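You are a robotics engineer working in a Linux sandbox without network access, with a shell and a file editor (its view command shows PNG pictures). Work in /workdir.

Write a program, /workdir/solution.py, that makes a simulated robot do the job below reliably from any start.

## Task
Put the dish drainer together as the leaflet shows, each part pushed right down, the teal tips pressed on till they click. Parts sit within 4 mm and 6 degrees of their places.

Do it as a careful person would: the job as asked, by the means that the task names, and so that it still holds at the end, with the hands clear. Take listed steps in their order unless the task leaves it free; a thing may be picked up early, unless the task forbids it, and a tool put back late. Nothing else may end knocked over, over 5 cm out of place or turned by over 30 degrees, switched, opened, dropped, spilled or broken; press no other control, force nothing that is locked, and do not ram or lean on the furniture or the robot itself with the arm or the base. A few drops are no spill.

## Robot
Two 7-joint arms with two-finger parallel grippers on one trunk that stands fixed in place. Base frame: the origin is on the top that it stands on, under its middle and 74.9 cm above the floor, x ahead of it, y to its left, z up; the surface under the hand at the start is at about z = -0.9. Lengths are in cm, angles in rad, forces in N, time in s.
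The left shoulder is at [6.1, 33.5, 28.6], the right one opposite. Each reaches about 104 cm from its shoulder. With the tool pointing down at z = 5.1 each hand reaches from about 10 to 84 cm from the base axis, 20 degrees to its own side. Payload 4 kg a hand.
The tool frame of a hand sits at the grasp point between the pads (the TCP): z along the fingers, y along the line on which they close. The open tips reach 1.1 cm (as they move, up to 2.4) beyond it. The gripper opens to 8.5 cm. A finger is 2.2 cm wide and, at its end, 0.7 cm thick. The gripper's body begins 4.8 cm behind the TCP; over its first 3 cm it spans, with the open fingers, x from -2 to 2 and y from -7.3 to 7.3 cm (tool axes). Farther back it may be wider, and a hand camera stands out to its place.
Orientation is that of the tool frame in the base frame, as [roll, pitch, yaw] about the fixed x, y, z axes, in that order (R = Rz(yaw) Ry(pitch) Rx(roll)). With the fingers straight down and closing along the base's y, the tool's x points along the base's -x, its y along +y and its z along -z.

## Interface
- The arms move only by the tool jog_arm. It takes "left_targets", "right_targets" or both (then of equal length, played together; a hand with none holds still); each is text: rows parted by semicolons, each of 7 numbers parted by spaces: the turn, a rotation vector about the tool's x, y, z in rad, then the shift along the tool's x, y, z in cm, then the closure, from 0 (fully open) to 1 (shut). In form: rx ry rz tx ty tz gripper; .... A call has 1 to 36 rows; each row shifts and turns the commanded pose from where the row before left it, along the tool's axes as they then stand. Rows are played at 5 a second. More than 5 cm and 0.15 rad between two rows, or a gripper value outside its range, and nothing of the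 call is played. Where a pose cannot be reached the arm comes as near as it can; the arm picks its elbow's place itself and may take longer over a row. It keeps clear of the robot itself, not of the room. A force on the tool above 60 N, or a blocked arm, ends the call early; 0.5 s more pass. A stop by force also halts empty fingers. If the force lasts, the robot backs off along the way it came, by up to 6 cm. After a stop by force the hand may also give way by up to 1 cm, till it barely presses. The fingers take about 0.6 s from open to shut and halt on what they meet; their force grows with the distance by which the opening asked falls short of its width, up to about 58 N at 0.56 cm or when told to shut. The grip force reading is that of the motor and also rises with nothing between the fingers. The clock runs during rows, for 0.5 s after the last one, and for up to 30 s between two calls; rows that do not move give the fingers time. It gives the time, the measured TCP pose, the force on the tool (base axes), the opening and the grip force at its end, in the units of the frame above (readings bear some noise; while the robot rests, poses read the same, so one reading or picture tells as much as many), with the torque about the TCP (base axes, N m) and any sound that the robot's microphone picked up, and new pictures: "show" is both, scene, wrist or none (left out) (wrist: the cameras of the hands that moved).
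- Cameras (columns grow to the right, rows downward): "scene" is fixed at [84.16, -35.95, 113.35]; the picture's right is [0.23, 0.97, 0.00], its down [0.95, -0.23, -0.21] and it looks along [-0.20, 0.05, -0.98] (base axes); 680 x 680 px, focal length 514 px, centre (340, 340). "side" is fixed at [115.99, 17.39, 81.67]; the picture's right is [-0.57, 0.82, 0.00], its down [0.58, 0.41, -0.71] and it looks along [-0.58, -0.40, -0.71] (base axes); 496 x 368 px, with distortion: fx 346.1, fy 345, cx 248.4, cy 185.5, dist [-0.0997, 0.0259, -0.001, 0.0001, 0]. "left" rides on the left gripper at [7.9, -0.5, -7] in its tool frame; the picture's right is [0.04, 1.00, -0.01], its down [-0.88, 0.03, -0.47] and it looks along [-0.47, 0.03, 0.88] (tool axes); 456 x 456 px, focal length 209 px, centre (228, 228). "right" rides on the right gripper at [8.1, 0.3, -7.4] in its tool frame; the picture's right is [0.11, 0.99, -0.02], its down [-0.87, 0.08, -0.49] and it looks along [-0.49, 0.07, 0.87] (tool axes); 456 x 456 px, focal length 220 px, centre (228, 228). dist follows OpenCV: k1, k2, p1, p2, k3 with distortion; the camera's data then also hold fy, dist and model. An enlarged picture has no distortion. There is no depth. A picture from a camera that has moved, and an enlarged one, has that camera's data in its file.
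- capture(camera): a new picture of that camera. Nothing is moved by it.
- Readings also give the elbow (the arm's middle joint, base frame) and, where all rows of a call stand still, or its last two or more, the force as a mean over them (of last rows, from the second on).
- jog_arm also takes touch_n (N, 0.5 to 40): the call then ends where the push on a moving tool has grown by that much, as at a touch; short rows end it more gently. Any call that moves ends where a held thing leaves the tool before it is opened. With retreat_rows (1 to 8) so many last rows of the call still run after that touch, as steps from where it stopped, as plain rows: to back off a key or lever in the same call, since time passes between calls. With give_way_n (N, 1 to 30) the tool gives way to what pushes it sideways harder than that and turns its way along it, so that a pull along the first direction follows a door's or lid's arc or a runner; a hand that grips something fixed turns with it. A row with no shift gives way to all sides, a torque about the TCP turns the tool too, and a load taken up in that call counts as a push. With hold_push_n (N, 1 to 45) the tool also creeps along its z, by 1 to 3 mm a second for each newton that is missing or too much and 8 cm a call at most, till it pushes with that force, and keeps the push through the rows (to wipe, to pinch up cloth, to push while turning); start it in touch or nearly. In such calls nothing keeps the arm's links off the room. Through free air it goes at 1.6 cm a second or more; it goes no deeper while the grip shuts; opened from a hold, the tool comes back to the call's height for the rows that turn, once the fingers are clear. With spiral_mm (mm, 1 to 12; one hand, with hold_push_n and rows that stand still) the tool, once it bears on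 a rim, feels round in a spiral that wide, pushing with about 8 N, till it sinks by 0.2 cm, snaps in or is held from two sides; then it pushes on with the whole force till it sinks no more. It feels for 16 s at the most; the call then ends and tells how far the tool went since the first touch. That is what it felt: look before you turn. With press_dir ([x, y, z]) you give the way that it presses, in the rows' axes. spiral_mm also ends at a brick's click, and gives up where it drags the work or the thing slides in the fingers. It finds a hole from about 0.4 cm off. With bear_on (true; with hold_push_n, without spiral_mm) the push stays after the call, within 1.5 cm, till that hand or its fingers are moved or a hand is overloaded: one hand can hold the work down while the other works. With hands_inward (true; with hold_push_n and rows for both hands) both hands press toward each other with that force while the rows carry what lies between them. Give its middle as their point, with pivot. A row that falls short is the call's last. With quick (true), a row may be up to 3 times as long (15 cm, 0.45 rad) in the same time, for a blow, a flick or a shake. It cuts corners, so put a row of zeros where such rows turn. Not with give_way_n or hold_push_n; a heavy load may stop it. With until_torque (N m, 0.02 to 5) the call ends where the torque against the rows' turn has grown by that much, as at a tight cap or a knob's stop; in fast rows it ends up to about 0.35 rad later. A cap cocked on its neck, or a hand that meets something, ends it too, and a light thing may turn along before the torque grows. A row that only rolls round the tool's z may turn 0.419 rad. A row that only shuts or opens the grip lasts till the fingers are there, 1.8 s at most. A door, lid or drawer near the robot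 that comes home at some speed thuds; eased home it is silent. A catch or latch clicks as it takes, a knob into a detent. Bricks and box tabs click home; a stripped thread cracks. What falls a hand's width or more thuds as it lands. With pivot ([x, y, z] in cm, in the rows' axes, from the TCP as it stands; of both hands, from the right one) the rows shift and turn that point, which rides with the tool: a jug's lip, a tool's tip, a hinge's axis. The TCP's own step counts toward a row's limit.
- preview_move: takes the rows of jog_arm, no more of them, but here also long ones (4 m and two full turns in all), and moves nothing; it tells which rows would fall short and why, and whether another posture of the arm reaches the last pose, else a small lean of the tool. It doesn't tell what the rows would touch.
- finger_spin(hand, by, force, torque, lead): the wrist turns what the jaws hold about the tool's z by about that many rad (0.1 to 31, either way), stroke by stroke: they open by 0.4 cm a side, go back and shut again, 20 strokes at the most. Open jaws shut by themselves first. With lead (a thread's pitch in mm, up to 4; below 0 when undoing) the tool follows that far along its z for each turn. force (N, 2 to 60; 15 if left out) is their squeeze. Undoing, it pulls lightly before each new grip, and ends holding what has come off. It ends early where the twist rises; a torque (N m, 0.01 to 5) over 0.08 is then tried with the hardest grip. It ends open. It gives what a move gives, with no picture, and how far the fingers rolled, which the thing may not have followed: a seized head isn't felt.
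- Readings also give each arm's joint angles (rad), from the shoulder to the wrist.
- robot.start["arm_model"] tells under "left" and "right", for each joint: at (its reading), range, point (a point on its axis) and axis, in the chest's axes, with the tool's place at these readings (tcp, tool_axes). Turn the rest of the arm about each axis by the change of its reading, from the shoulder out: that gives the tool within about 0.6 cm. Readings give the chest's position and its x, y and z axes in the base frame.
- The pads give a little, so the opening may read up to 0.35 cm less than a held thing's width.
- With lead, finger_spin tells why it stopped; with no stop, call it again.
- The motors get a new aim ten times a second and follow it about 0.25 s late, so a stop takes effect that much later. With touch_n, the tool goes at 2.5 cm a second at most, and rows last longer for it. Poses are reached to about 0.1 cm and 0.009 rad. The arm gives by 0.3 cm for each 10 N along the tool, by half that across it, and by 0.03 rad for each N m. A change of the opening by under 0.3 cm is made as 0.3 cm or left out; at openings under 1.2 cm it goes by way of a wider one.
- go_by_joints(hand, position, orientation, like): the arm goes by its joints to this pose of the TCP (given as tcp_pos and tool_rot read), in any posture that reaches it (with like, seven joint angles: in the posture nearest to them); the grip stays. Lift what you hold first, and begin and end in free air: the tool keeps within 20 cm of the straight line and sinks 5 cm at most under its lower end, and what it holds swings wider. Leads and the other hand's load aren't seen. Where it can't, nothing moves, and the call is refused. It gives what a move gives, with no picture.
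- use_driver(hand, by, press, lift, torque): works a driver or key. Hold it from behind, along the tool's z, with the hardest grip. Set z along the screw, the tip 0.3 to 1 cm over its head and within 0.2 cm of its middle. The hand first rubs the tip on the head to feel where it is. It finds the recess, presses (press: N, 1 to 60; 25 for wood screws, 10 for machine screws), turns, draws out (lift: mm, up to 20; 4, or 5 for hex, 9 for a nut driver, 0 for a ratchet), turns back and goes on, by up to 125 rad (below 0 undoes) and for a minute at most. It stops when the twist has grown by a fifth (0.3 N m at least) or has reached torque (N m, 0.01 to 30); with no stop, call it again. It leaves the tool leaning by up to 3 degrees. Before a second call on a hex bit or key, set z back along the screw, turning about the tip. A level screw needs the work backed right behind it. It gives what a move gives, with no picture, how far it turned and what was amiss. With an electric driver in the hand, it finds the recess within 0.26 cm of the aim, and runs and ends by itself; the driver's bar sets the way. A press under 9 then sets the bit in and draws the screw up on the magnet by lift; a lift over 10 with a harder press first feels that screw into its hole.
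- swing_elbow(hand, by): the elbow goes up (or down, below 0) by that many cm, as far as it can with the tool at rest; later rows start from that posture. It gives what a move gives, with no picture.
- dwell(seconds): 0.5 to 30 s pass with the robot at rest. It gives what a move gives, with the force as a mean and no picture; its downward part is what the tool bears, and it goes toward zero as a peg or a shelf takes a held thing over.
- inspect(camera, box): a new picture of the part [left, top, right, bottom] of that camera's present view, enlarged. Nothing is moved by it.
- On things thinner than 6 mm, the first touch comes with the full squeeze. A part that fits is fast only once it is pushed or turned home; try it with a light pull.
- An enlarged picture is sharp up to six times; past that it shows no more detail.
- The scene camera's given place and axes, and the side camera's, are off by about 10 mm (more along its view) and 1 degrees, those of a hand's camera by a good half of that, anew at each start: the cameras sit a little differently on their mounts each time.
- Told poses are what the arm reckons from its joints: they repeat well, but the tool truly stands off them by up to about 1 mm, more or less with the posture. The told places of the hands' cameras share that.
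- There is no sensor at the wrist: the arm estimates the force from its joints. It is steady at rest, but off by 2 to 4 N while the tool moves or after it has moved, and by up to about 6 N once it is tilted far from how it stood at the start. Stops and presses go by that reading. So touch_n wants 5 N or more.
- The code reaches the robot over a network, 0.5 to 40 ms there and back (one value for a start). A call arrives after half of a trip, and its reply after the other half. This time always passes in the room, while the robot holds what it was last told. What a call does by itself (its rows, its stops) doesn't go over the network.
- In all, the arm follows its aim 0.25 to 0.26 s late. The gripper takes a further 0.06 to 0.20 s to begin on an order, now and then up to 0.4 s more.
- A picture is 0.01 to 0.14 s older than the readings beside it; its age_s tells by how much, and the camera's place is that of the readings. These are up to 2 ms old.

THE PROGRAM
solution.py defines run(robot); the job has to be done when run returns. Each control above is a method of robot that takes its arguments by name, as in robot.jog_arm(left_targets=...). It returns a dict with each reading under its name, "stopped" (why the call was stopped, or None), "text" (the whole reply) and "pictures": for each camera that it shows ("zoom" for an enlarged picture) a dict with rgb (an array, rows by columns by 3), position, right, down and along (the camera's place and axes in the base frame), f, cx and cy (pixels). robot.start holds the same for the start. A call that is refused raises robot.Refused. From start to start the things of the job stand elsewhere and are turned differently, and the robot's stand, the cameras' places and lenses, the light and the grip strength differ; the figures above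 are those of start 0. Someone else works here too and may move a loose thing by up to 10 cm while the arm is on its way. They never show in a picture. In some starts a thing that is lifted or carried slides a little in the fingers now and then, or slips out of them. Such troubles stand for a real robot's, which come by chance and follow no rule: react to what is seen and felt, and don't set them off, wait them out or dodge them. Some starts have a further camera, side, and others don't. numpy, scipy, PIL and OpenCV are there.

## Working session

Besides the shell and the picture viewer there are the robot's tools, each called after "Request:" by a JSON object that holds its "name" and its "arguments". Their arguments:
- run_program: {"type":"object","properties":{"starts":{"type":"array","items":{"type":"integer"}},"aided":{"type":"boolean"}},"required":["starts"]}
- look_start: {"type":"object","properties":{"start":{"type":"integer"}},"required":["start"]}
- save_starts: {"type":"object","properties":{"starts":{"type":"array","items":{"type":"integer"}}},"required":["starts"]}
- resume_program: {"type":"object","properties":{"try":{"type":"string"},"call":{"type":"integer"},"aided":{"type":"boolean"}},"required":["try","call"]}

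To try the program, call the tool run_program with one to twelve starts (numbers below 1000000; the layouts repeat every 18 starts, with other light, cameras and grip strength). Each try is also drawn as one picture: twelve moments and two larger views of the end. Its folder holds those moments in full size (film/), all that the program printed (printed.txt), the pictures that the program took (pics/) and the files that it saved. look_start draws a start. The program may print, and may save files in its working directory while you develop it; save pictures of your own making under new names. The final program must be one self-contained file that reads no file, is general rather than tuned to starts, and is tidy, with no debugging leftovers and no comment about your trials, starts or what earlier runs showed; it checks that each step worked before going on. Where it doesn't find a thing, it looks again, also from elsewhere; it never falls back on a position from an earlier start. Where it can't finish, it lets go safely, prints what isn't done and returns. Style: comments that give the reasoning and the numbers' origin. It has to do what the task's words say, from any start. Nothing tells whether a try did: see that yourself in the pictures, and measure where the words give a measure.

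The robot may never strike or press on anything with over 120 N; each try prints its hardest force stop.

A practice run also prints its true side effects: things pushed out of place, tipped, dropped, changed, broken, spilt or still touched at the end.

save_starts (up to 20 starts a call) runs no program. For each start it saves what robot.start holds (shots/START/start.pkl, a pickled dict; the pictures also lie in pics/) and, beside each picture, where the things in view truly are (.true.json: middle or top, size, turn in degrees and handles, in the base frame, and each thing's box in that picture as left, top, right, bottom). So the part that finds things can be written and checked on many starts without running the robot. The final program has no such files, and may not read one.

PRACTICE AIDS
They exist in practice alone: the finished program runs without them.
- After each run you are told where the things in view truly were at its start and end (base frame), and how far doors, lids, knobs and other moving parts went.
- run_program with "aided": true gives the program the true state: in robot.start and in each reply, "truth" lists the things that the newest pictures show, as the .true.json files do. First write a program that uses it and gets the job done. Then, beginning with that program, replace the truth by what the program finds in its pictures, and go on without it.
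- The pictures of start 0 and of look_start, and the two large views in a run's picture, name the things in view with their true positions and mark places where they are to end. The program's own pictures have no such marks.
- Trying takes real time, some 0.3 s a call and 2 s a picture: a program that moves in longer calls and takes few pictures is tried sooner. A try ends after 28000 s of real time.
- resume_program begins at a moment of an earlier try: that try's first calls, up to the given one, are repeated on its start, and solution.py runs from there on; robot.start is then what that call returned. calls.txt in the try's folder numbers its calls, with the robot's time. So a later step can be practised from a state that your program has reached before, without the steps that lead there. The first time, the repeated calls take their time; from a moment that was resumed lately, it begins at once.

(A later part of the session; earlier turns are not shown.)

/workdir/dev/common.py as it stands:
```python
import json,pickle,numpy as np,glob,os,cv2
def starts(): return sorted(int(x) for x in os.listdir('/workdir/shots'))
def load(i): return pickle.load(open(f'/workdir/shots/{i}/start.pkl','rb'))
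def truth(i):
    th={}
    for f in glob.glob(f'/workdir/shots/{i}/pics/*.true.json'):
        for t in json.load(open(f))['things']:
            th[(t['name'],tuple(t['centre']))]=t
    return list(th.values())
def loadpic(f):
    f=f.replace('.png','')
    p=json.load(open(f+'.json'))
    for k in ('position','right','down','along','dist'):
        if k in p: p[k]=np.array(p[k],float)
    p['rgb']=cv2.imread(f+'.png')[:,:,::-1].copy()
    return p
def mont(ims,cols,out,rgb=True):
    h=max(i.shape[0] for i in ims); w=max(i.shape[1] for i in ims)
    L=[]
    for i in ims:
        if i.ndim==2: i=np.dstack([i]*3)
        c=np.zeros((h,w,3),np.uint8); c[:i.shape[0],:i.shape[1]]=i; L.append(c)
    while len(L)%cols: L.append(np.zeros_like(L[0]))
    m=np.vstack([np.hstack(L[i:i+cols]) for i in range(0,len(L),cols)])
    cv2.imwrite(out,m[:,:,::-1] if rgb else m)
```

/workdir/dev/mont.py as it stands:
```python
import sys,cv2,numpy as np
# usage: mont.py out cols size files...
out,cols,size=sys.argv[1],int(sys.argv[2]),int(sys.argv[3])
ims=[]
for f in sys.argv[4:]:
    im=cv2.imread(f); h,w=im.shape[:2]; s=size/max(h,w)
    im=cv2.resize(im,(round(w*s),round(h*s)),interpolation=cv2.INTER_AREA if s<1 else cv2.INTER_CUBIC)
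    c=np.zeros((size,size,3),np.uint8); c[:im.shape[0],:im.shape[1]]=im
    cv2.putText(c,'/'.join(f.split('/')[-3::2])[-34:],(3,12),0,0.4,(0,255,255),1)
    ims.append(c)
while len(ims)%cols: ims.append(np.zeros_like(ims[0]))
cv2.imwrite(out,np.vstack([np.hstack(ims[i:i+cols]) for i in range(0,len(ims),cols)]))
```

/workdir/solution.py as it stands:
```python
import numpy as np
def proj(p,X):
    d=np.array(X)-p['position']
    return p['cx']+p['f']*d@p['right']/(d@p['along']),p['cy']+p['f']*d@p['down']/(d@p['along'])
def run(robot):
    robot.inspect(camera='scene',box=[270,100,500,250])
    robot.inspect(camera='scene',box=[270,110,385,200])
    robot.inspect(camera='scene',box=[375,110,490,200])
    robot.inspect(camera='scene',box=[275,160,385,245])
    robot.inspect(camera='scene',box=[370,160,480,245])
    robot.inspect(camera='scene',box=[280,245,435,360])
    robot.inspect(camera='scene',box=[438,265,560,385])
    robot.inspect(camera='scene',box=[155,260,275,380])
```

View /tmp/m.png

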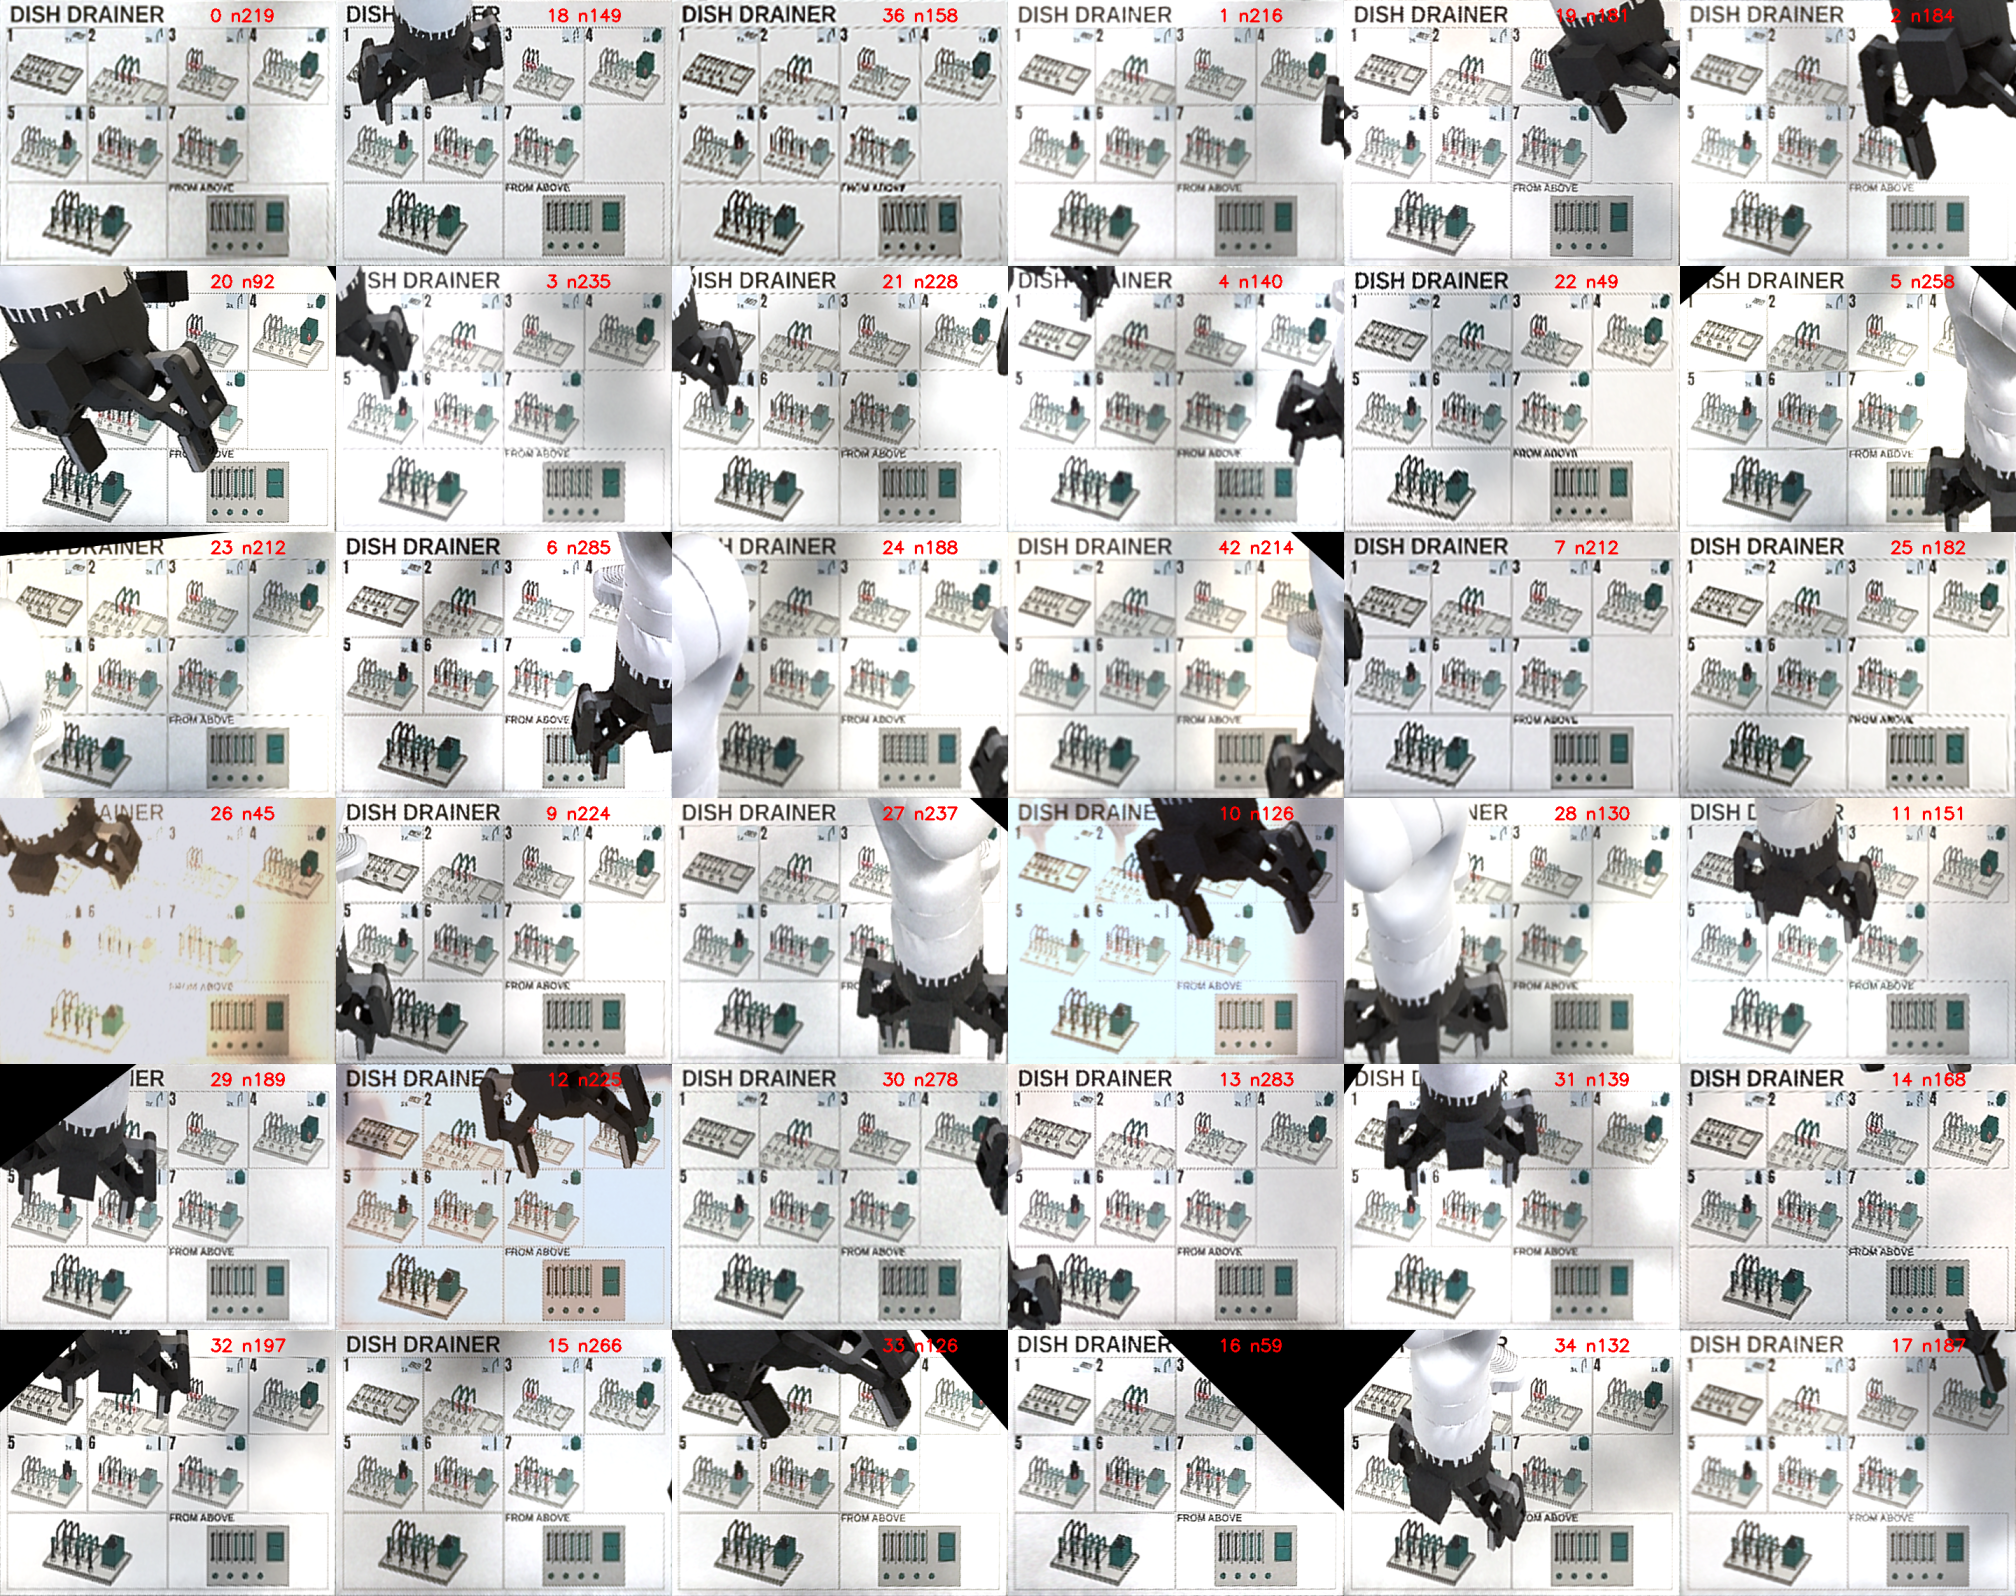

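```bash
cd /workdir/dev; python3 -c "import mujoco" 2>&1|tail -1; which gcc g++; python3 - <<'E'
from common import *
from scipy.optimize import least_squares
np.set_printoptions(precision=1,suppress=True,linewidth=200)
HH=pickle.load(open('leafH.pkl','rb'))
def proj(p,X):
    d=np.array(X)-p['position']; z=d@p['along']
    return np.stack([p['cx']+p['f']*(d@p['right'])/z,p['cy']+p['f']*(d@p['down'])/z],-1)
for L in range(18):
    ids=[i for i in starts() if i%18==L]
    T=truth(ids[0]); b=[t for t in T if t['name']=='drainer base'][0]; z0=b['foot_top_z'][0]
    def corners(x):
        cx,cy,yaw,w,h,lean=x
        n=np.array([np.cos(yaw),np.sin(yaw),0]); r=np.array([-np.sin(yaw),np.cos(yaw),0]); up=np.array([0,0,np.cos(lean)])-n*np.sin(lean)
        c=np.array([cx,cy,z0])
        return np.array([c-r*w/2+up*h,c+r*w/2+up*h,c+r*w/2,c-r*w/2])
    P=[load(i)['pictures']['scene'] for i in ids]
    r=least_squares(lambda x:np.concatenate([(proj(p,corners(x))-HH[i][0]).ravel() for i,p in zip(ids,P)]),[30,0,0,40,30,.4])
    x=r.x.copy(); x[[2,5]]*=57.3
    dl=lambda n:max(np.hypot(t['centre'][0]-6,t['centre'][1]-33) for t in T if n in t['name'])
    dr=lambda n:max(np.hypot(t['centre'][0]-6,t['centre'][1]+33) for t in T if n in t['name'])
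    a=np.radians(b['yaw']); s=b['size'][0]/30
    far=np.array(b['centre'][:2])+s*(-12*np.array([np.cos(a),np.sin(a)])-6.5*np.array([-np.sin(a),np.cos(a)]))
    st=load(ids[0])
    print(L,'leaf',x,'top',round(corners(r.x)[0,2],1),'| hoop R %.0f peg L %.0f R %.0f div L %.0f farsock L %.0f R %.0f'%(dr('hoop'),dl('peg'),dr('peg'),dl('divider'),np.hypot(far[0]-6,far[1]-33),np.hypot(far[0]-6,far[1]+33)),np.array(st['left_joint angles']),np.array(st['right_joint angles']))
E
```

```text
0 leaf [ 38.  -16.8 -13.5  42.7  29.6  33.2] top 23.9 | hoop R 57 peg L 76 R 72 div L 72 farsock L 89 R 52 [ 0.3  0.6 -0.5  1.   0.3  1.6  2.5] [-0.8  0.5  0.4  1.5 -0.2  1.2 -1.9]
1 leaf [35.5 -9.3  0.9 42.1 29.4 31.9] top 24.0 | hoop R 64 peg L 57 R 82 div L 51 farsock L 74 R 50 [-0.5  0.3 -1.1  1.6  0.3  1.4  2.5] [-0.4  0.5 -0.8  1.6  0.4  1.2  2.6]
2 leaf [29.7  4.2 -0.8 42.3 30.1 29.6] top 25.5 | hoop R 53 peg L 51 R 80 div L 54 farsock L 59 R 47 [ 0.4  0.5  0.8  1.3 -0.4  1.5 -2.7] [-0.8  0.7 -1.3  1.6  0.7  1.4  2.5]
3 leaf [42.1  3.3  2.7 42.2 30.2 30.4] top 25.9 | hoop R 68 peg L 62 R 88 div L 58 farsock L 73 R 64 [ 2.2 -0.8  1.3  1.7  0.8  1.7  2.2] [ 0.2  0.4 -0.5  1.5  0.2  1.3  2.5]
4 leaf [41.5 -2.1 21.4 40.8 33.2 23. ] top 30.0 | hoop R 73 peg L 65 R 83 div L 62 farsock L 80 R 66 [-0.1  0.4 -0.7  1.7  0.3  1.2  2.4] [-0.3  0.4 -1.1  1.5  0.3  1.5  2.4]
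5 leaf [32.2 -2.4 -2.  42.  30.3 29.2] top 25.6 | hoop R 52 peg L 59 R 77 div L 58 farsock L 67 R 50 [-0.1  0.4 -0.7  1.7  0.2  1.2  2.5] [-0.4  0.6 -1.1  1.5  0.5  1.4  2.4]
6 leaf [ 28.6   2.2 -10.   41.2  31.2  23.8] top 28.5 | hoop R 48 peg L 59 R 70 div L 62 farsock L 47 R 42 [-0.   0.4 -0.7  1.6  0.3  1.3  2.4] [-0.3  0.5 -0.8  1.5  0.4  1.3  2.5]
7 leaf [28.4 -8.7 -9.5 43.9 28.5 42. ] top 20.6 | hoop R 53 peg L 66 R 65 div L 64 farsock L 74 R 38 [-0.2  0.4  0.4  1.4 -0.2  1.3 -2.6] [ 1.9 -0.6  1.2  1.8  0.5  1.6  2.3]
8 leaf [ 43.6 -19.7   5.4  42.2  30.3  30. ] top 26.1 | hoop R 63 peg L 74 R 80 div L 68 farsock L 81 R 57 [-0.3  0.4  0.4  1.5 -0.2  1.3 -2.4] [ 2.1 -0.5  1.3  1.8  0.5  1.5  2.3]
9 leaf [30.4  5.9  5.3 42.6 29.8 31.9] top 24.9 | hoop R 51 peg L 54 R 81 div L 56 farsock L 64 R 54 [-0.2  0.4 -0.6  1.6  0.2  1.2  2.7] [ 0.2  0.4 -0.5  1.4  0.2  1.4  2.5]
10 leaf [35.3 -3.  -5.7 42.3 29.3 33.2] top 24.1 | hoop R 60 peg L 63 R 83 div L 61 farsock L 69 R 52 [-0.3  0.5 -1.   1.4  0.4  1.4  2.5] [ 0.   0.4 -0.6  1.6  0.2  1.2  2.5]
11 leaf [ 42.2 -10.9  12.   43.5  29.2  37.2] top 22.6 | hoop R 74 peg L 64 R 82 div L 60 farsock L 77 R 64 [-0.3  0.4 -0.6  1.6  0.2  1.2  2.8] [ 0.   0.4 -0.7  1.5  0.3  1.3  2.4]
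12 leaf [33.5 -5.2 -9.6 42.8 30.  31.8] top 24.8 | hoop R 55 peg L 63 R 74 div L 66 farsock L 76 R 51 [ 0.1  0.4 -0.6  1.5  0.2  1.3  2.4] [-0.5  0.6 -1.   1.4  0.5  1.4  2.6]
13 leaf [ 37.1 -11.6  -5.3  42.4  31.3  26.2] top 27.3 | hoop R 55 peg L 68 R 80 div L 66 farsock L 77 R 54 [-0.2  0.3 -0.8  1.6  0.3  1.3  2.5] [-0.6  0.6 -1.1  1.5  0.5  1.4  2.6]
14 leaf [37.4 -2.1  7.3 41.7 31.2 26.3] top 27.4 | hoop R 65 peg L 58 R 91 div L 52 farsock L 67 R 62 [-0.5  0.4 -0.9  1.6  0.3  1.3  2.7] [ 0.6  0.3 -0.2  1.5  0.1  1.3  2.4]
15 leaf [29.  -3.2 -9.2 42.5 31.2 27.6] top 27.3 | hoop R 52 peg L 57 R 73 div L 55 farsock L 69 R 47 [-0.1  0.3 -0.7  1.5  0.2  1.4  2.5] [-0.5  0.6 -1.2  1.6  0.6  1.4  2.4]
16 leaf [31.3  5.4 27.1 42.8 29.9 31.1] top 25.2 | hoop R 69 peg L 39 R 84 div L 37 farsock L 56 R 63 [ 0.   0.4  0.8  1.3 -0.3  1.5 -2.4] [ 0.9  0.4  0.   1.4 -0.   1.4  2.3]
17 leaf [ 41.  -10.3   1.8  41.1  29.8  28.7] top 25.6 | hoop R 63 peg L 65 R 85 div L 63 farsock L 74 R 58 [-0.2  0.3 -0.7  1.8  0.2  1.2  2.6] [-0.3  0.7 -1.   1.4  0.6  1.4  2.5]which: no gcc in (/usr/local/sbin:/usr/local/bin:/usr/sbin:/usr/bin:/sbin:/bin)
which: no g++ in (/usr/local/sbin:/usr/local/bin:/usr/sbin:/usr/bin:/sbin:/bin)
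```

```bash
cd /workdir; cat > dev/xlib.py <<'E'
import time, json, pickle, os
import numpy as np, cv2
from scipy.spatial.transform import Rotation as Rot
np.set_printoptions(precision=3,suppress=True,linewidth=200)
def rz(a): return Rot.from_rotvec([0,0,a]).as_matrix()
def ry(a): return Rot.from_rotvec([0,a,0]).as_matrix()
def rx(a): return Rot.from_rotvec([a,0,0]).as_matrix()
def down(yaw,lean=0,roll=0):
    "yaw: azimuth of the tool x (camera side)"
    return rz(yaw)@np.diag([1.,-1,-1])@ry(lean)@rx(roll)
def proj(p,X):
    d=np.array(X)-p['position']; z=d@p['along']
    return np.stack([p['cx']+p['f']*(d@p['right'])/z,p['cy']+p['f']*(d@p['down'])/z],-1)
class Bot:
    def __init__(s,robot):
        s.r=robot; s.st=dict(robot.start); s.g={'left':0.,'right':0.}; s.log=[]; s.cam={}
        for h in s.g:
            s.g[h]=float(np.clip(1-s.st[h+'_gripper_width']/8.5,0,1))
            if h in robot.start.get('pictures',{}):
                p=robot.start['pictures'][h]; P,R=s.pose(h)
                s.cam[h]=(R.T@(p['position']-P),R.T@np.array([p['right'],p['down'],p['along']]).T,p['f'])
    def call(s,name,**k):
        t=time.time(); o=getattr(s.r,name)(**k); s.dt=time.time()-t
        s.st.update(o); s.log.append((name,k,{a:b for a,b in s.st.items() if a not in('pictures','arm_model')},{c:{a:b for a,b in p.items() if a!='rgb'} for c,p in o.get('pictures',{}).items()},s.dt)); return o
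    def pose(s,h): return np.array(s.st[h+'_tcp_pos']),Rot.from_euler('xyz',s.st[h+'_tool_rot']).as_matrix()
    def rows(s,h,P,R,g,step=4.,rstep=.14):
        p,r=s.pose(h); P=np.array(P,float); w=Rot.from_matrix(r.T@R).as_rotvec()
        n=int(max(1,np.ceil(np.linalg.norm(P-p)/step),np.ceil(np.linalg.norm(w)/rstep)))
        out=[]
        for i in range(n):
            ri=r@Rot.from_rotvec(w*i/n).as_matrix()
            out.append(' '.join('%.5f'%v for v in [*(w/n),*(ri.T@(P-p)/n),g]))
        return out
    def move(s,h,P=None,R=None,w=None,step=4.,hold=0,**k):
        p,r=s.pose(h)
        if P is None: P=p
        if R is None: R=r
        if w is not None: s.g[h]=float(np.clip(1-w/8.5,0,1))
        rows=s.rows(h,P,R,s.g[h],step)+['0 0 0 0 0 0 %.5f'%s.g[h]]*hold
        for i in range(0,len(rows),36):
            o=s.call('jog_arm',**{h+'_targets':';'.join(rows[i:i+36])},**k)
            if o['stopped']: break
        p,r=s.pose(h)
        s.err=(p-P,Rot.from_matrix(r@R.T).as_rotvec())
        return o
    def joints(s,h,P,R,like=None):
        k={} if like is None else {'like':[float(x) for x in like]}
        o=s.call('go_by_joints',hand=h,position=[float(x) for x in P],orientation=Rot.from_matrix(R).as_euler('xyz').tolist(),**k)
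        p,r=s.pose(h); s.err=(p-P,Rot.from_matrix(r@R.T).as_rotvec()); return o
    def rep(s,h,tag=''):
        print(tag,'t',s.st['t'],'dt %.1f'%s.dt,'err',*s.err,'q',s.st[h+'_joint angles'],'el',s.st[h+'_elbow'],'F',s.st[h+'_force'],'w',s.st[h+'_gripper_width'],s.st['stopped'])
    def view(s,h):
        if h not in s.cam: return s.r.start['pictures'][h]
        P,R=s.pose(h); c,A,f=s.cam[h]; A=R@A
        return dict(position=P+R@c,right=A[:,0],down=A[:,1],along=A[:,2],f=f,cx=228,cy=228)
    def zoom(s,h,X,rad):
        p=s.view(h); u,v=proj(p,X); r=p['f']*rad/((np.array(X)-p['position'])@p['along'])
        return s.call('inspect',camera=h,box=[float(u-r),float(v-r),float(u+r),float(v+r)])['pictures']['zoom']
    def save(s): pickle.dump(s.log,open('log.pkl','wb'))
def things(robot,n): 
    T=robot.start['truth']; T=T['things'] if isinstance(T,dict) else T
    return [t for t in T if n in t['name']]
E
cat > dev/x1.py <<'E'
def run(robot):
    b=Bot(robot); print(os.getcwd(),os.cpu_count(),str(robot.start['truth'])[:300],len(robot.start['truth']))
    print([a for a in dir(robot) if not a.startswith('_')])
    B=np.array(things(robot,'base')[0]['centre'])
    try:
        b.move('left',[45,40,32],down(np.pi)); b.rep('left')
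        h='right'
        for yaw,lean,off in [(np.pi,0,[2,0,22]),(np.pi,.3,[6,0,18]),(np.pi/2+.01,0,[0,0,20]),(0.02,0,[-2,0,20]),(0.02,0.3,[-5,0,20]),(-np.pi/2,0,[0,0,20])]:
            o=b.call('preview_move',right_targets=';'.join(b.rows(h,B+off,down(yaw,lean),0))); print('preview',o['text'][:200],b.dt)
            b.move(h,B+off,down(yaw,lean)); b.rep(h)
            o=b.call('capture',camera=h); print('cap',b.dt,list(o) if yaw==np.pi and not lean else '')
            try:
                p=b.zoom(h,B,12); print('zoom',p['rgb'].shape,p['f'],b.dt)
            except robot.Refused as e: print(e)
        b.joints(h,[45,-45,35],down(0),like=[-.3,.5,0,1.4,0,1.2,0]); b.rep(h,'joints')
        b.move(h,[60,-35,20],down(0)); b.rep(h)
        b.move(h,[60,-35,20],down(0)); b.rep(h)
        b.move(h,[60,-35,20],down(0)); b.rep(h)
        b.call('dwell',seconds=1); print(b.pose(h)[0],b.st['text'])
        for w in (6,4,3,2,1.5,1.2,0.8,0):
            b.move(h,w=w); print(w,b.st[h+'_gripper_width'],b.st[h+'_finger_force'],b.st['t'],b.dt)
        b.move(h,[60,-35,20],down(1.5)); b.rep(h)
        b.move(h,[60,-35,20],down(-1.5)); b.rep(h)
        o=b.call('preview_move',right_targets=';'.join(b.rows(h,[90,-35,20],down(-1.5),0))); print({k:v for k,v in o.items() if k!='truth'})
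    finally: b.save()
E
cat dev/xlib.py dev/x1.py > solution.py
```

```text
(no output)
```

Request:
{"name": "run_program", "arguments": {"starts": [1], "aided": true}}

```text
start 1: the program ran to its end; ended at 42 s after 41 calls; force stops 0; side effects: none; picture: runs/004_start1/film.png
truly, at the start (base frame, cm): drainer base middle [49.9, -9.2, 0.7], turned 84.0 degrees; tall black hoop middle [54.6, -39.3, 4.9], turned -125.0 degrees; tall black hoop middle [65.3, -39.1, 4.9], turned 68.0 degrees; tall black hoop middle [56.3, -34.5, 4.9], turned 74.0 degrees; low teal hoop middle [68.8, -44.8, 3.1], turned -123.0 degrees; low teal hoop middle [57.5, -46.2, 3.1], turned -112.0 degrees; low teal hoop middle [65.9, -33.7, 3.1], turned -96.0 degrees; black peg middle [62.2, 26.1, 4.3], turned 38.0 degrees; black peg middle [59.1, 24.2, 4.3], turned 67.0 degrees; black peg middle [55.7, 21.4, 4.3], turned 22.0 degrees; black peg middle [51.6, 18.9, 4.3], turned -37.0 degrees; cutlery holder middle [48.4, 30.1, 3.9], turned -58.0 degrees; black divider middle [56.9, 34.9, 4.9], turned 124.0 degrees; teal tip middle [60.3, 30.9, 0.5], turned -141.0 degrees; teal tip middle [56.2, 27.2, 0.5], turned -85.0 degrees; teal tip middle [53.7, 25.2, 0.5], turned 19.0 degrees
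truly, at the end (base frame, cm): drainer base middle [49.9, -9.2, 0.7], turned 84.0 degrees; tall black hoop middle [54.6, -39.3, 4.9], turned -125.0 degrees; tall black hoop middle [65.3, -39.1, 4.9], turned 68.0 degrees; tall black hoop middle [56.3, -34.5, 4.9], turned 74.0 degrees; low teal hoop middle [68.8, -44.8, 3.1], turned -123.0 degrees; low teal hoop middle [57.5, -46.2, 3.1], turned -112.0 degrees; low teal hoop middle [65.9, -33.7, 3.1], turned -96.0 degrees; black peg middle [62.2, 26.1, 4.3], turned 38.0 degrees; black peg middle [59.1, 24.2, 4.3], turned 67.0 degrees; black peg middle [55.7, 21.4, 4.3], turned 22.0 degrees; black peg middle [51.6, 18.9, 4.3], turned -37.0 degrees; cutlery holder middle [48.4, 30.1, 3.9], turned -58.0 degrees; black divider middle [56.9, 34.9, 4.9], turned 124.0 degrees; teal tip middle [60.3, 30.9, 0.5], turned -141.0 degrees; teal tip middle [56.2, 27.2, 0.5], turned -85.0 degrees; teal tip middle [53.7, 25.2, 0.5], turned 19.0 degrees
 t 22.1 dt 4.2 err [-0.01 -0.07 -0.02] [ 0.002 -0.002  0.   ] q [-0.476, 0.241, -0.227, 1.45, 0.052, 1.456, 0.25] el [14.49, -37.99, 69.5] F [0.1, 0.5, -1.6] w 8.53 None
 t 23.8 dt 1.3 err [ 0.04  0.03 -0.07] [-0.002  0.003  0.   ] q [-0.176, 0.653, -0.251, 1.307, 0.164, 1.206, -0.084] el [30.91, -38.0, 62.08] F [0.1, -0.7, 0.2] w 8.53 None
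 t 24.5 dt 0.5 err [-0.06  0.09  0.05] [-0.004  0.002  0.   ] q [-0.176, 0.648, -0.251, 1.311, 0.164, 1.204, -0.086] el [30.8, -37.99, 62.21] F [0.4, 0.6, -1.1] w 8.53 None
 t 25.2 dt 0.4 err [-0.01 -0.1  -0.02] [ 0.005 -0.004  0.   ] q [-0.185, 0.648, -0.255, 1.316, 0.159, 1.196, -0.077] el [30.71, -38.21, 62.3] F [-1.0, -0.4, 0.4] w 8.53 None
[ 59.98 -35.11  19.98] t: 26.7
left_tcp_pos: [44.98, 40.0, 32.03]
left_tool_rot: [-3.142, 0.0, 3.14]
left_force: [0.0, 0.2, -0.5]
left_mean force: [0.0, 0.12, -0.58]
left_torque: [-0.02, 0.0, 0.09]
left_gripper_width: 8.53
left_finger_force: 0.1
left_joint angles: [-0.962, 0.414, -1.143, 1.548, 0.379, 1.424, 2.937]
left_elbow: [14.71, 46.99, 67.29]
right_tcp_pos: [59.98, -35.11, 19.98]
right_tool_rot: [-3.136, -0.003, 0.0]
right_force: [-0.9, -0.4, 0.4]
right_mean force: [-0.95, -0.44, 0.39]
right_torque: [0.13, -0.25, -0.03]
right_gripper_width: 8.53
right_finger_force: 0.0
right_joint angles: [-0.185, 0.648, -0.255, 1.316, 0.159, 1.196, -0.077]
right_elbow: [30.71, -38.21, 62.3]
chest position: [-0.0, -0.02, 28.58]
chest axes: [[1.0, 0.0, 0.0], [0.0, 1.0, 0.0], [0.0, 0.0, 1.0]]
6 6.04 0.3 27.9 0.6971192359924316
4 4.0 0.3 28.8 0.7636628150939941
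3 3.0 0.1 29.7 0.567115306854248
2 2.0 0.0 30.8 0.7070884704589844
1.5 1.52 0.1 31.8 0.5567669868469238
1.2 1.2 0.0 32.5 0.48396801948547363
0.8 0.88 0.1 33.4 0.5903918743133545
0 0.0 73.0 34.3 0.9113576412200928
 t 37.0 dt 2.3 err [0.05 0.08 0.02] [-0.    -0.005 -0.001] q [-0.368, 0.714, -0.627, 1.306, 0.417, 1.246, 1.229] el [31.19, -43.5, 60.61] F [0.0, -0.4, -0.2] w 0.0 None
 t 42.1 dt 4.5 err [0.03 0.09 0.  ] [-0.001  0.008  0.001] q [0.028, 0.635, 0.115, 1.312, -0.072, 1.206, -1.407] el [31.0, -32.89, 62.41] F [-1.4, -1.2, -0.8] w 0.0 None
{'stopped': None, 'text': 'right hand would fall short: row 5, 6, 7, 8 (row 5: joint 4 at its end (1 is at the shoulder); short by 2.7 cm and 0.0 rad; no clear posture reaches the last pose from here)', 'right hand would fall short': 'row 5, 6, 7, 8 (row 5: joint 4 at its end (1 is at the shoulder); short by 2.7 cm and 0.0 rad; no clear posture reaches the last pose from here)', 'pictures': {}}
```

```bash
cd /workdir; D=$(ls -d runs/* | tail -1); cat $D/printed.txt; ls $D $D/pics | tr '\n' ' '
```

```text
/workdir/runs/004_start1 2 [{'name': 'drainer base', 'centre': [49.9, -9.2, 0.7], 'size': [30.0, 20.0, 3.2], 'yaw': 84.0, 'tilt': 0, 'foot_top_z': [-0.9, 2.3]}, {'name': 'tall black hoop', 'centre': [54.6, -39.3, 4.9], 'size': [0.8, 9.0, 10.5], 'yaw': -125.0, 'tilt': 0, 'foot_top_z': [-0.4, 10.1]}, {'name': 'tall black hoop', 16
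['Refused', 'start']
 t 1.9 dt 1.2 err [-0.02  0.06  0.  ] [-0.002  0.    -0.   ] q [-0.963, 0.415, -1.143, 1.548, 0.379, 1.424, 2.939] el [14.59, 47.01, 67.31] F [-0.2, 0.5, 0.0] w 8.53 None
preview every row is in reach 0.06414055824279785
 t 3.4 dt 1.0 err [-0.01  0.07 -0.03] [ 0.001 -0.    -0.002] q [0.061, 0.677, -0.766, 1.344, 0.468, 1.304, 2.302] el [31.99, -32.1, 61.69] F [-1.7, -0.5, 0.1] w 8.53 None
cap 0.3661835193634033 ['stopped', 'text', 'taken', 'truth', 'pictures']
zoom (456, 456, 3) 544.7 0.29976940155029297
preview every row is in reach 0.07697653770446777
 t 4.6 dt 0.7 err [-0.05  0.01  0.08] [ 0.003 -0.    -0.001] q [0.131, 0.995, -0.731, 0.866, 0.412, 1.682, 2.475] el [40.92, -29.11, 51.81] F [-0.4, -1.1, -0.7] w 8.53 None
cap 0.3398170471191406 
zoom (456, 456, 3) 511.7 0.2791132926940918
preview every row is in reach 0.07319855690002441
 t 7.6 dt 1.8 err [ 0.09 -0.06  0.03] [-0.002  0.001  0.001] q [0.265, 0.567, -0.374, 1.457, 0.218, 1.157, 0.908] el [27.79, -27.69, 64.22] F [-2.4, -1.8, 0.3] w 8.53 None
cap 0.4956352710723877 
zoom (456, 456, 3) 530.5 0.27074670791625977
preview every row is in reach 0.07428860664367676
 t 10.6 dt 1.9 err [ 0.03 -0.02 -0.01] [-0.    -0.002  0.003] q [0.513, 0.496, 0.0, 1.536, 0.0, 1.11, -0.49] el [23.7, -23.62, 65.62] F [-0.6, -0.1, 0.2] w 8.53 None
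cap 0.38802218437194824 
zoom (456, 456, 3) 512.7 0.3019895553588867
preview every row is in reach 0.06509971618652344
 t 12.1 dt 0.9 err [-0.04 -0.01  0.04] [ 0.002  0.    -0.002] q [0.73, 0.3, 0.079, 1.899, 0.234, 0.714, -0.799] el [15.61, -25.11, 68.81] F [-2.1, -1.2, 0.1] w 8.53 None
cap 0.43111228942871094 
zoom (456, 456, 3) 551.9 0.3745129108428955
preview every row is in reach 0.0701146125793457
 t 15.2 dt 1.8 err [ 0.04 -0.03 -0.02] [-0.005  0.004 -0.002] q [0.724, 0.548, 0.37, 1.473, -0.202, 1.162, -1.894] el [23.01, -18.79, 64.4] F [-0.9, -0.7, -0.2] w 8.53 None
cap 0.5290424823760986 
zoom (456, 456, 3) 531.8 0.28841376304626465
joints t 22.1 dt 4.2 err [-0.01 -0.07 -0.02] [ 0.002 -0.002  0.   ] q [-0.476, 0.241, -0.227, 1.45, 0.052, 1.456, 0.25] el [14.49, -37.99, 69.5] F [0.1, 0.5, -1.6] w 8.53 None
 t 23.8 dt 1.3 err [ 0.04  0.03 -0.07] [-0.002  0.003  0.   ] q [-0.176, 0.653, -0.251, 1.307, 0.164, 1.206, -0.084] el [30.91, -38.0, 62.08] F [0.1, -0.7, 0.2] w 8.53 None
 t 24.5 dt 0.5 err [-0.06  0.09  0.05] [-0.004  0.002  0.   ] q [-0.176, 0.648, -0.251, 1.311, 0.164, 1.204, -0.086] el [30.8, -37.99, 62.21] F [0.4, 0.6, -1.1] w 8.53 None
 t 25.2 dt 0.4 err [-0.01 -0.1  -0.02] [ 0.005 -0.004  0.   ] q [-0.185, 0.648, -0.255, 1.316, 0.159, 1.196, -0.077] el [30.71, -38.21, 62.3] F [-1.0, -0.4, 0.4] w 8.53 None
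[ 59.98 -35.11  19.98] t: 26.7
left_tcp_pos: [44.98, 40.0, 32.03]
left_tool_rot: [-3.142, 0.0, 3.14]
left_force: [0.0, 0.2, -0.5]
left_mean force: [0.0, 0.12, -0.58]
left_torque: [-0.02, 0.0, 0.09]
left_gripper_width: 8.53
left_finger_force: 0.1
left_joint angles: [-0.962, 0.414, -1.143, 1.548, 0.379, 1.424, 2.937]
left_elbow: [14.71, 46.99, 67.29]
right_tcp_pos: [59.98, -35.11, 19.98]
right_tool_rot: [-3.136, -0.003, 0.0]
right_force: [-0.9, -0.4, 0.4]
right_mean force: [-0.95, -0.44, 0.39]
right_torque: [0.13, -0.25, -0.03]
right_gripper_width: 8.53
right_finger_force: 0.0
right_joint angles: [-0.185, 0.648, -0.255, 1.316, 0.159, 1.196, -0.077]
right_elbow: [30.71, -38.21, 62.3]
chest position: [-0.0, -0.02, 28.58]
chest axes: [[1.0, 0.0, 0.0], [0.0, 1.0, 0.0], [0.0, 0.0, 1.0]]
6 6.04 0.3 27.9 0.6971192359924316
4 4.0 0.3 28.8 0.7636628150939941
3 3.0 0.1 29.7 0.567115306854248
2 2.0 0.0 30.8 0.7070884704589844
1.5 1.52 0.1 31.8 0.5567669868469238
1.2 1.2 0.0 32.5 0.48396801948547363
0.8 0.88 0.1 33.4 0.5903918743133545
0 0.0 73.0 34.3 0.9113576412200928
 t 37.0 dt 2.3 err [0.05 0.08 0.02] [-0.    -0.005 -0.001] q [-0.368, 0.714, -0.627, 1.306, 0.417, 1.246, 1.229] el [31.19, -43.5, 60.61] F [0.0, -0.4, -0.2] w 0.0 None
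 t 42.1 dt 4.5 err [0.03 0.09 0.  ] [-0.001  0.008  0.001] q [0.028, 0.635, 0.115, 1.312, -0.072, 1.206, -1.407] el [31.0, -32.89, 62.41] F [-1.4, -1.2, -0.8] w 0.0 None
{'stopped': None, 'text': 'right hand would fall short: row 5, 6, 7, 8 (row 5: joint 4 at its end (1 is at the shoulder); short by 2.7 cm and 0.0 rad; no clear posture reaches the last pose from here)', 'right hand would fall short': 'row 5, 6, 7, 8 (row 5: joint 4 at its end (1 is at the shoulder); short by 2.7 cm and 0.0 rad; no clear posture reaches the last pose from here)', 'pictures': {}}
runs/004_start1: calls.txt film film.png log.pkl pics printed.txt solution.py  runs/004_start1/pics: 000_left.json 000_left.png 000_right.json 000_right.png 000_scene.json 000_scene.png 000_side.json 000_side.png 004_right.json 004_right.png 005_zoom.json 005_zoom.png 008_right.json 008_right.png 009_zoom.json 009_zoom.png 013_right.json 013_right.png 014_zoom.json 014_zoom.png 017_right.json 017_right.png 018_zoom.json 018_zoom.png 021_right.json 021_right.png 022_zoom.json 022_zoom.png 026_right.json 026_right.png 027_zoom.json 027_zoom.png 
```

```bash
cd /workdir; D=$(ls -d runs/* | tail -1); python3 dev/mont.py /tmp/m.png 4 456 $D/pics/0{04_right,05_zoom,08_right,09_zoom,13_right,14_zoom,21_right,22_zoom}.png
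cat > dev/x2.py <<'E'
def run(robot):
    b=Bot(robot); h='right'
    try:
        b.move(h,[50,-25,25],down(np.pi-.5)); p0,r0=b.pose(h)
        def row(t,**k):
            b.call('jog_arm',right_targets=t,**k); p,r=b.pose(h); print(t[:40].ljust(40),k,r0.T@(p-p0),Rot.from_matrix(r0.T@r).as_rotvec(),b.st[h+'_force'],b.st['t'])
        for i in range(3): row('0 0 0 0 0 0 0')
        for i in range(6): row('0 0 0 0.02 0 0 0')
        for i in range(4): row('0 0 0 0.1 0 0 0')
        for i in range(4): row('0 0 0 -0.13 0 0 0')
        for i in range(4): row('0 0 0 0 0 0.5 0')
        for i in range(2): row('0 0 0 0 0 -1 0')
        for i in range(2): row('0 0 0 0 0 1 0',touch_n=8)
        for i in range(4): row('0 0 0 0 0 -2 0;0 0 0 0 0 2 0;0 0 0 0 0 0 0')
        row('0 0 0 0 0 -2 0')
        for i in range(3): row('0.003 0 0 0 0 0 0')
        for i in range(2): row('0 0 0 0 0 0 0.5')
    finally: b.save()
E
cat dev/xlib.py dev/x2.py > solution.py
```

```text
(no output)
```

View /tmp/m.png

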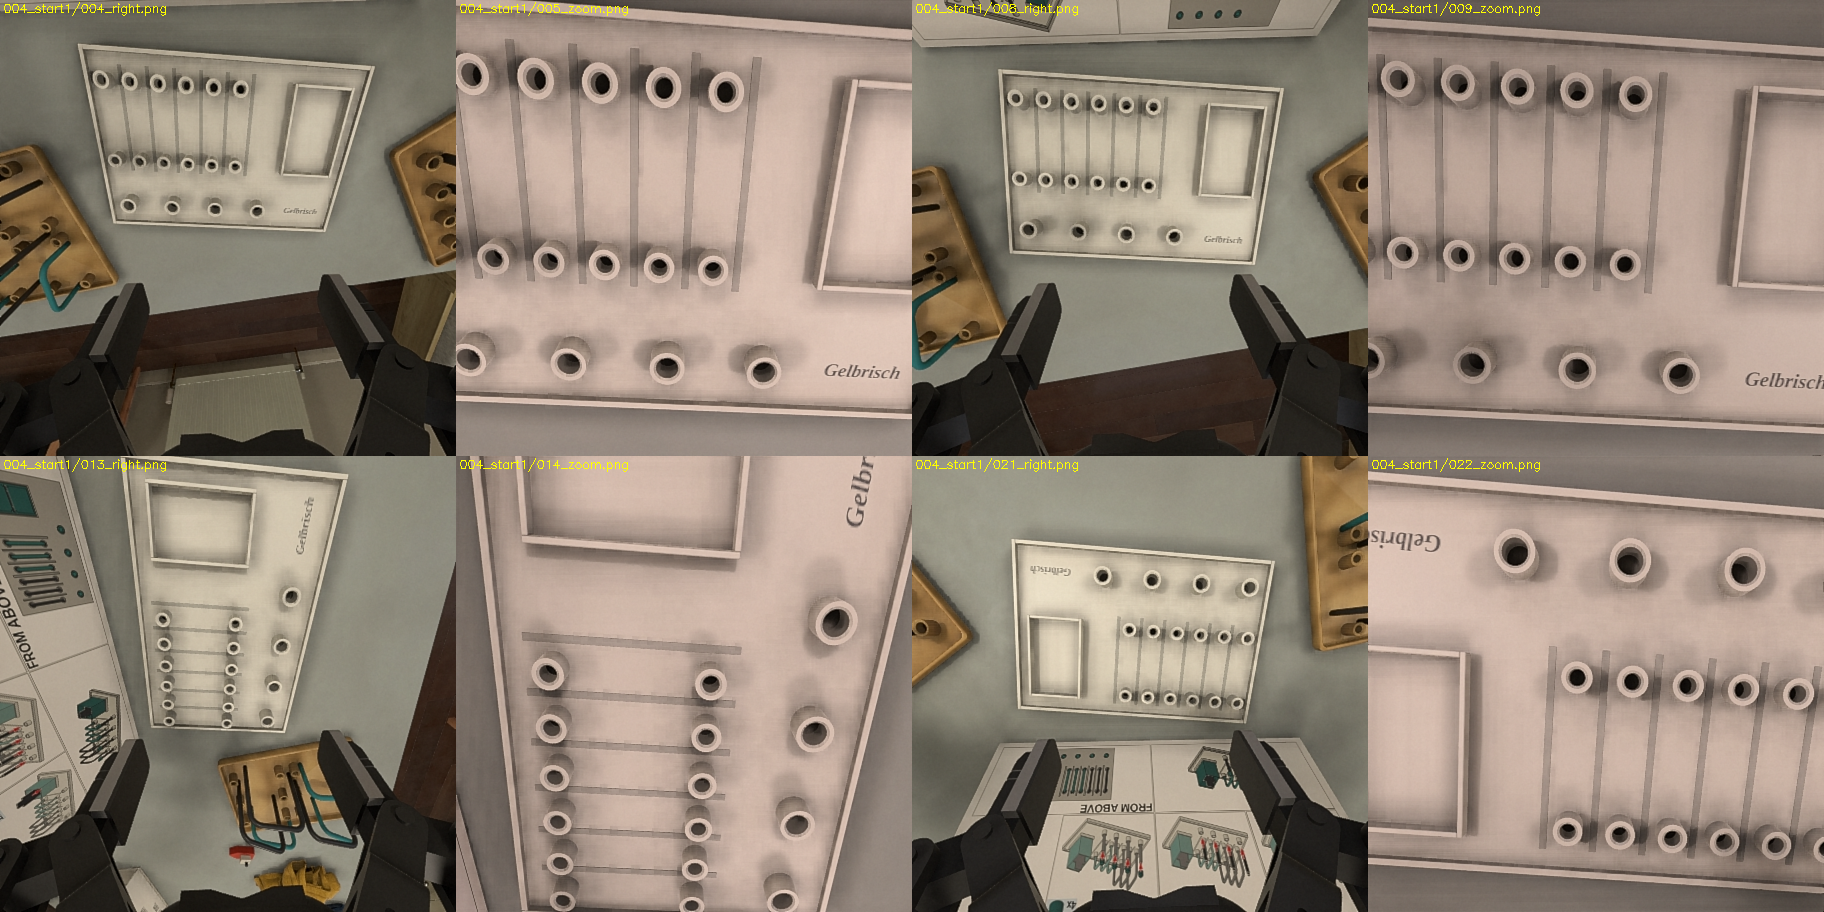

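Request:
{"name": "run_program", "arguments": {"starts": [1], "aided": true}}

```text
start 1: the program ran to its end; ended at 29 s after 36 calls; force stops 0; side effects: none; picture: runs/005_start1/film.png
truly, at the start (base frame, cm): drainer base middle [49.9, -9.2, 0.7], turned 84.0 degrees; tall black hoop middle [54.6, -39.3, 4.9], turned -125.0 degrees; tall black hoop middle [65.3, -39.1, 4.9], turned 68.0 degrees; tall black hoop middle [56.3, -34.5, 4.9], turned 74.0 degrees; low teal hoop middle [68.8, -44.8, 3.1], turned -123.0 degrees; low teal hoop middle [57.5, -46.2, 3.1], turned -112.0 degrees; low teal hoop middle [65.9, -33.7, 3.1], turned -96.0 degrees; black peg middle [62.2, 26.1, 4.3], turned 38.0 degrees; black peg middle [59.1, 24.2, 4.3], turned 67.0 degrees; black peg middle [55.7, 21.4, 4.3], turned 22.0 degrees; black peg middle [51.6, 18.9, 4.3], turned -37.0 degrees; cutlery holder middle [48.4, 30.1, 3.9], turned -58.0 degrees; black divider middle [56.9, 34.9, 4.9], turned 124.0 degrees; teal tip middle [60.3, 30.9, 0.5], turned -141.0 degrees; teal tip middle [56.2, 27.2, 0.5], turned -85.0 degrees; teal tip middle [53.7, 25.2, 0.5], turned 19.0 degrees
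truly, at the end (base frame, cm): drainer base middle [49.9, -9.2, 0.7], turned 84.0 degrees; tall black hoop middle [54.6, -39.3, 4.9], turned -125.0 degrees; tall black hoop middle [65.3, -39.1, 4.9], turned 68.0 degrees; tall black hoop middle [56.3, -34.5, 4.9], turned 74.0 degrees; low teal hoop middle [68.8, -44.8, 3.1], turned -123.0 degrees; low teal hoop middle [57.5, -46.2, 3.1], turned -112.0 degrees; low teal hoop middle [65.9, -33.7, 3.1], turned -96.0 degrees; black peg middle [62.2, 26.1, 4.3], turned 38.0 degrees; black peg middle [59.1, 24.2, 4.3], turned 67.0 degrees; black peg middle [55.7, 21.4, 4.3], turned 22.0 degrees; black peg middle [51.6, 18.9, 4.3], turned -37.0 degrees; cutlery holder middle [48.4, 30.1, 3.9], turned -58.0 degrees; black divider middle [56.9, 34.9, 4.9], turned 124.0 degrees; teal tip middle [60.3, 30.9, 0.5], turned -141.0 degrees; teal tip middle [56.2, 27.2, 0.5], turned -85.0 degrees; teal tip middle [53.7, 25.2, 0.5], turned 19.0 degrees
.2, -1.5, 0.1] 10.7
0 0 0 -0.13 0 0 0                        {} [0.434 0.001 0.041] [-0.001 -0.002 -0.001] [-0.1, -1.5, 0.0] 11.5
0 0 0 -0.13 0 0 0                        {} [0.26  0.017 0.001] [-0.001 -0.002 -0.001] [-0.3, -1.0, 0.4] 12.2
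0 0 0 -0.13 0 0 0                        {} [0.103 0.    0.02 ] [-0.001 -0.002 -0.001] [0.5, -0.2, 0.4] 12.9
0 0 0 -0.13 0 0 0                        {} [0.01  0.018 0.02 ] [-0.001 -0.002 -0.001] [0.5, 0.2, -0.2] 13.6
0 0 0 0 0 0.5 0                          {} [-0.013  0.041  0.56 ] [-0.001 -0.002 -0.001] [-0.1, 0.4, 0.5] 14.3
0 0 0 0 0 0.5 0                          {} [-0.012 -0.017  1.02 ] [-0.001 -0.002 -0.001] [-1.0, 1.1, -0.3] 15.1
0 0 0 0 0 0.5 0                          {} [-0.025  0.024  1.52 ] [-0.001 -0.002 -0.001] [-1.1, 0.4, -0.4] 15.8
0 0 0 0 0 0.5 0                          {} [-0.004  0.001  2.09 ] [-0.001 -0.    -0.001] [0.1, 0.2, -0.1] 16.5
0 0 0 0 0 -1 0                           {} [0.012 0.005 0.98 ] [-0.001 -0.002 -0.001] [0.7, 0.2, -0.2] 17.2
0 0 0 0 0 -1 0                           {} [ 0.017 -0.01   0.07 ] [-0.001 -0.    -0.001] [0.3, -0.8, 1.5] 18.0
0 0 0 0 0 1 0                            {'touch_n': 8} [0.012 0.005 1.01 ] [-0.001 -0.002 -0.001] [0.9, -0.4, 1.2] 18.9
0 0 0 0 0 1 0                            {'touch_n': 8} [-0.019 -0.025  2.03 ] [ 0.001 -0.    -0.001] [-1.8, -1.5, 1.4] 19.8
0 0 0 0 0 -2 0;0 0 0 0 0 2 0;0 0 0 0 0 0 {} [ 0.041 -0.001  2.05 ] [-0.001 -0.002 -0.001] [1.1, 0.6, 0.1] 20.9
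0 0 0 0 0 -2 0;0 0 0 0 0 2 0;0 0 0 0 0 0 {} [-0.003  0.024  2.02 ] [-0.001 -0.    -0.001] [-0.6, 0.2, -0.9] 22.1
0 0 0 0 0 -2 0;0 0 0 0 0 2 0;0 0 0 0 0 0 {} [ 0.004 -0.026  2.04 ] [-0.001 -0.    -0.001] [-1.1, -0.4, 0.7] 23.2
0 0 0 0 0 -2 0;0 0 0 0 0 2 0;0 0 0 0 0 0 {} [0.002 0.032 2.02 ] [-0.001 -0.    -0.001] [-0.1, -1.2, 0.6] 24.3
0 0 0 0 0 -2 0                           {} [ 0.026 -0.014  0.01 ] [-0.001 -0.002 -0.003] [-2.5, -0.9, 0.0] 25.0
0.003 0 0 0 0 0 0                        {} [ 0.009 -0.005  0.05 ] [-0.001 -0.002 -0.001] [-2.5, -0.9, 0.1] 25.7
0.003 0 0 0 0 0 0                        {} [-0.014 -0.004  0.03 ] [ 0.008 -0.002 -0.003] [-1.1, -1.1, 0.0] 26.5
0.003 0 0 0 0 0 0                        {} [-0.001 -0.022  0.03 ] [ 0.008 -0.    -0.002] [-1.0, -1.1, 0.1] 27.2
0 0 0 0 0 0 0.5                          {} [-0.001 -0.022  0.03 ] [ 0.008 -0.    -0.002] [-1.0, -1.1, 0.1] 28.3
0 0 0 0 0 0 0.5                          {} [ 0.004 -0.014  0.03 ] [ 0.008 -0.    -0.002] [-1.0, -1.1, 0.1] 29.0
```

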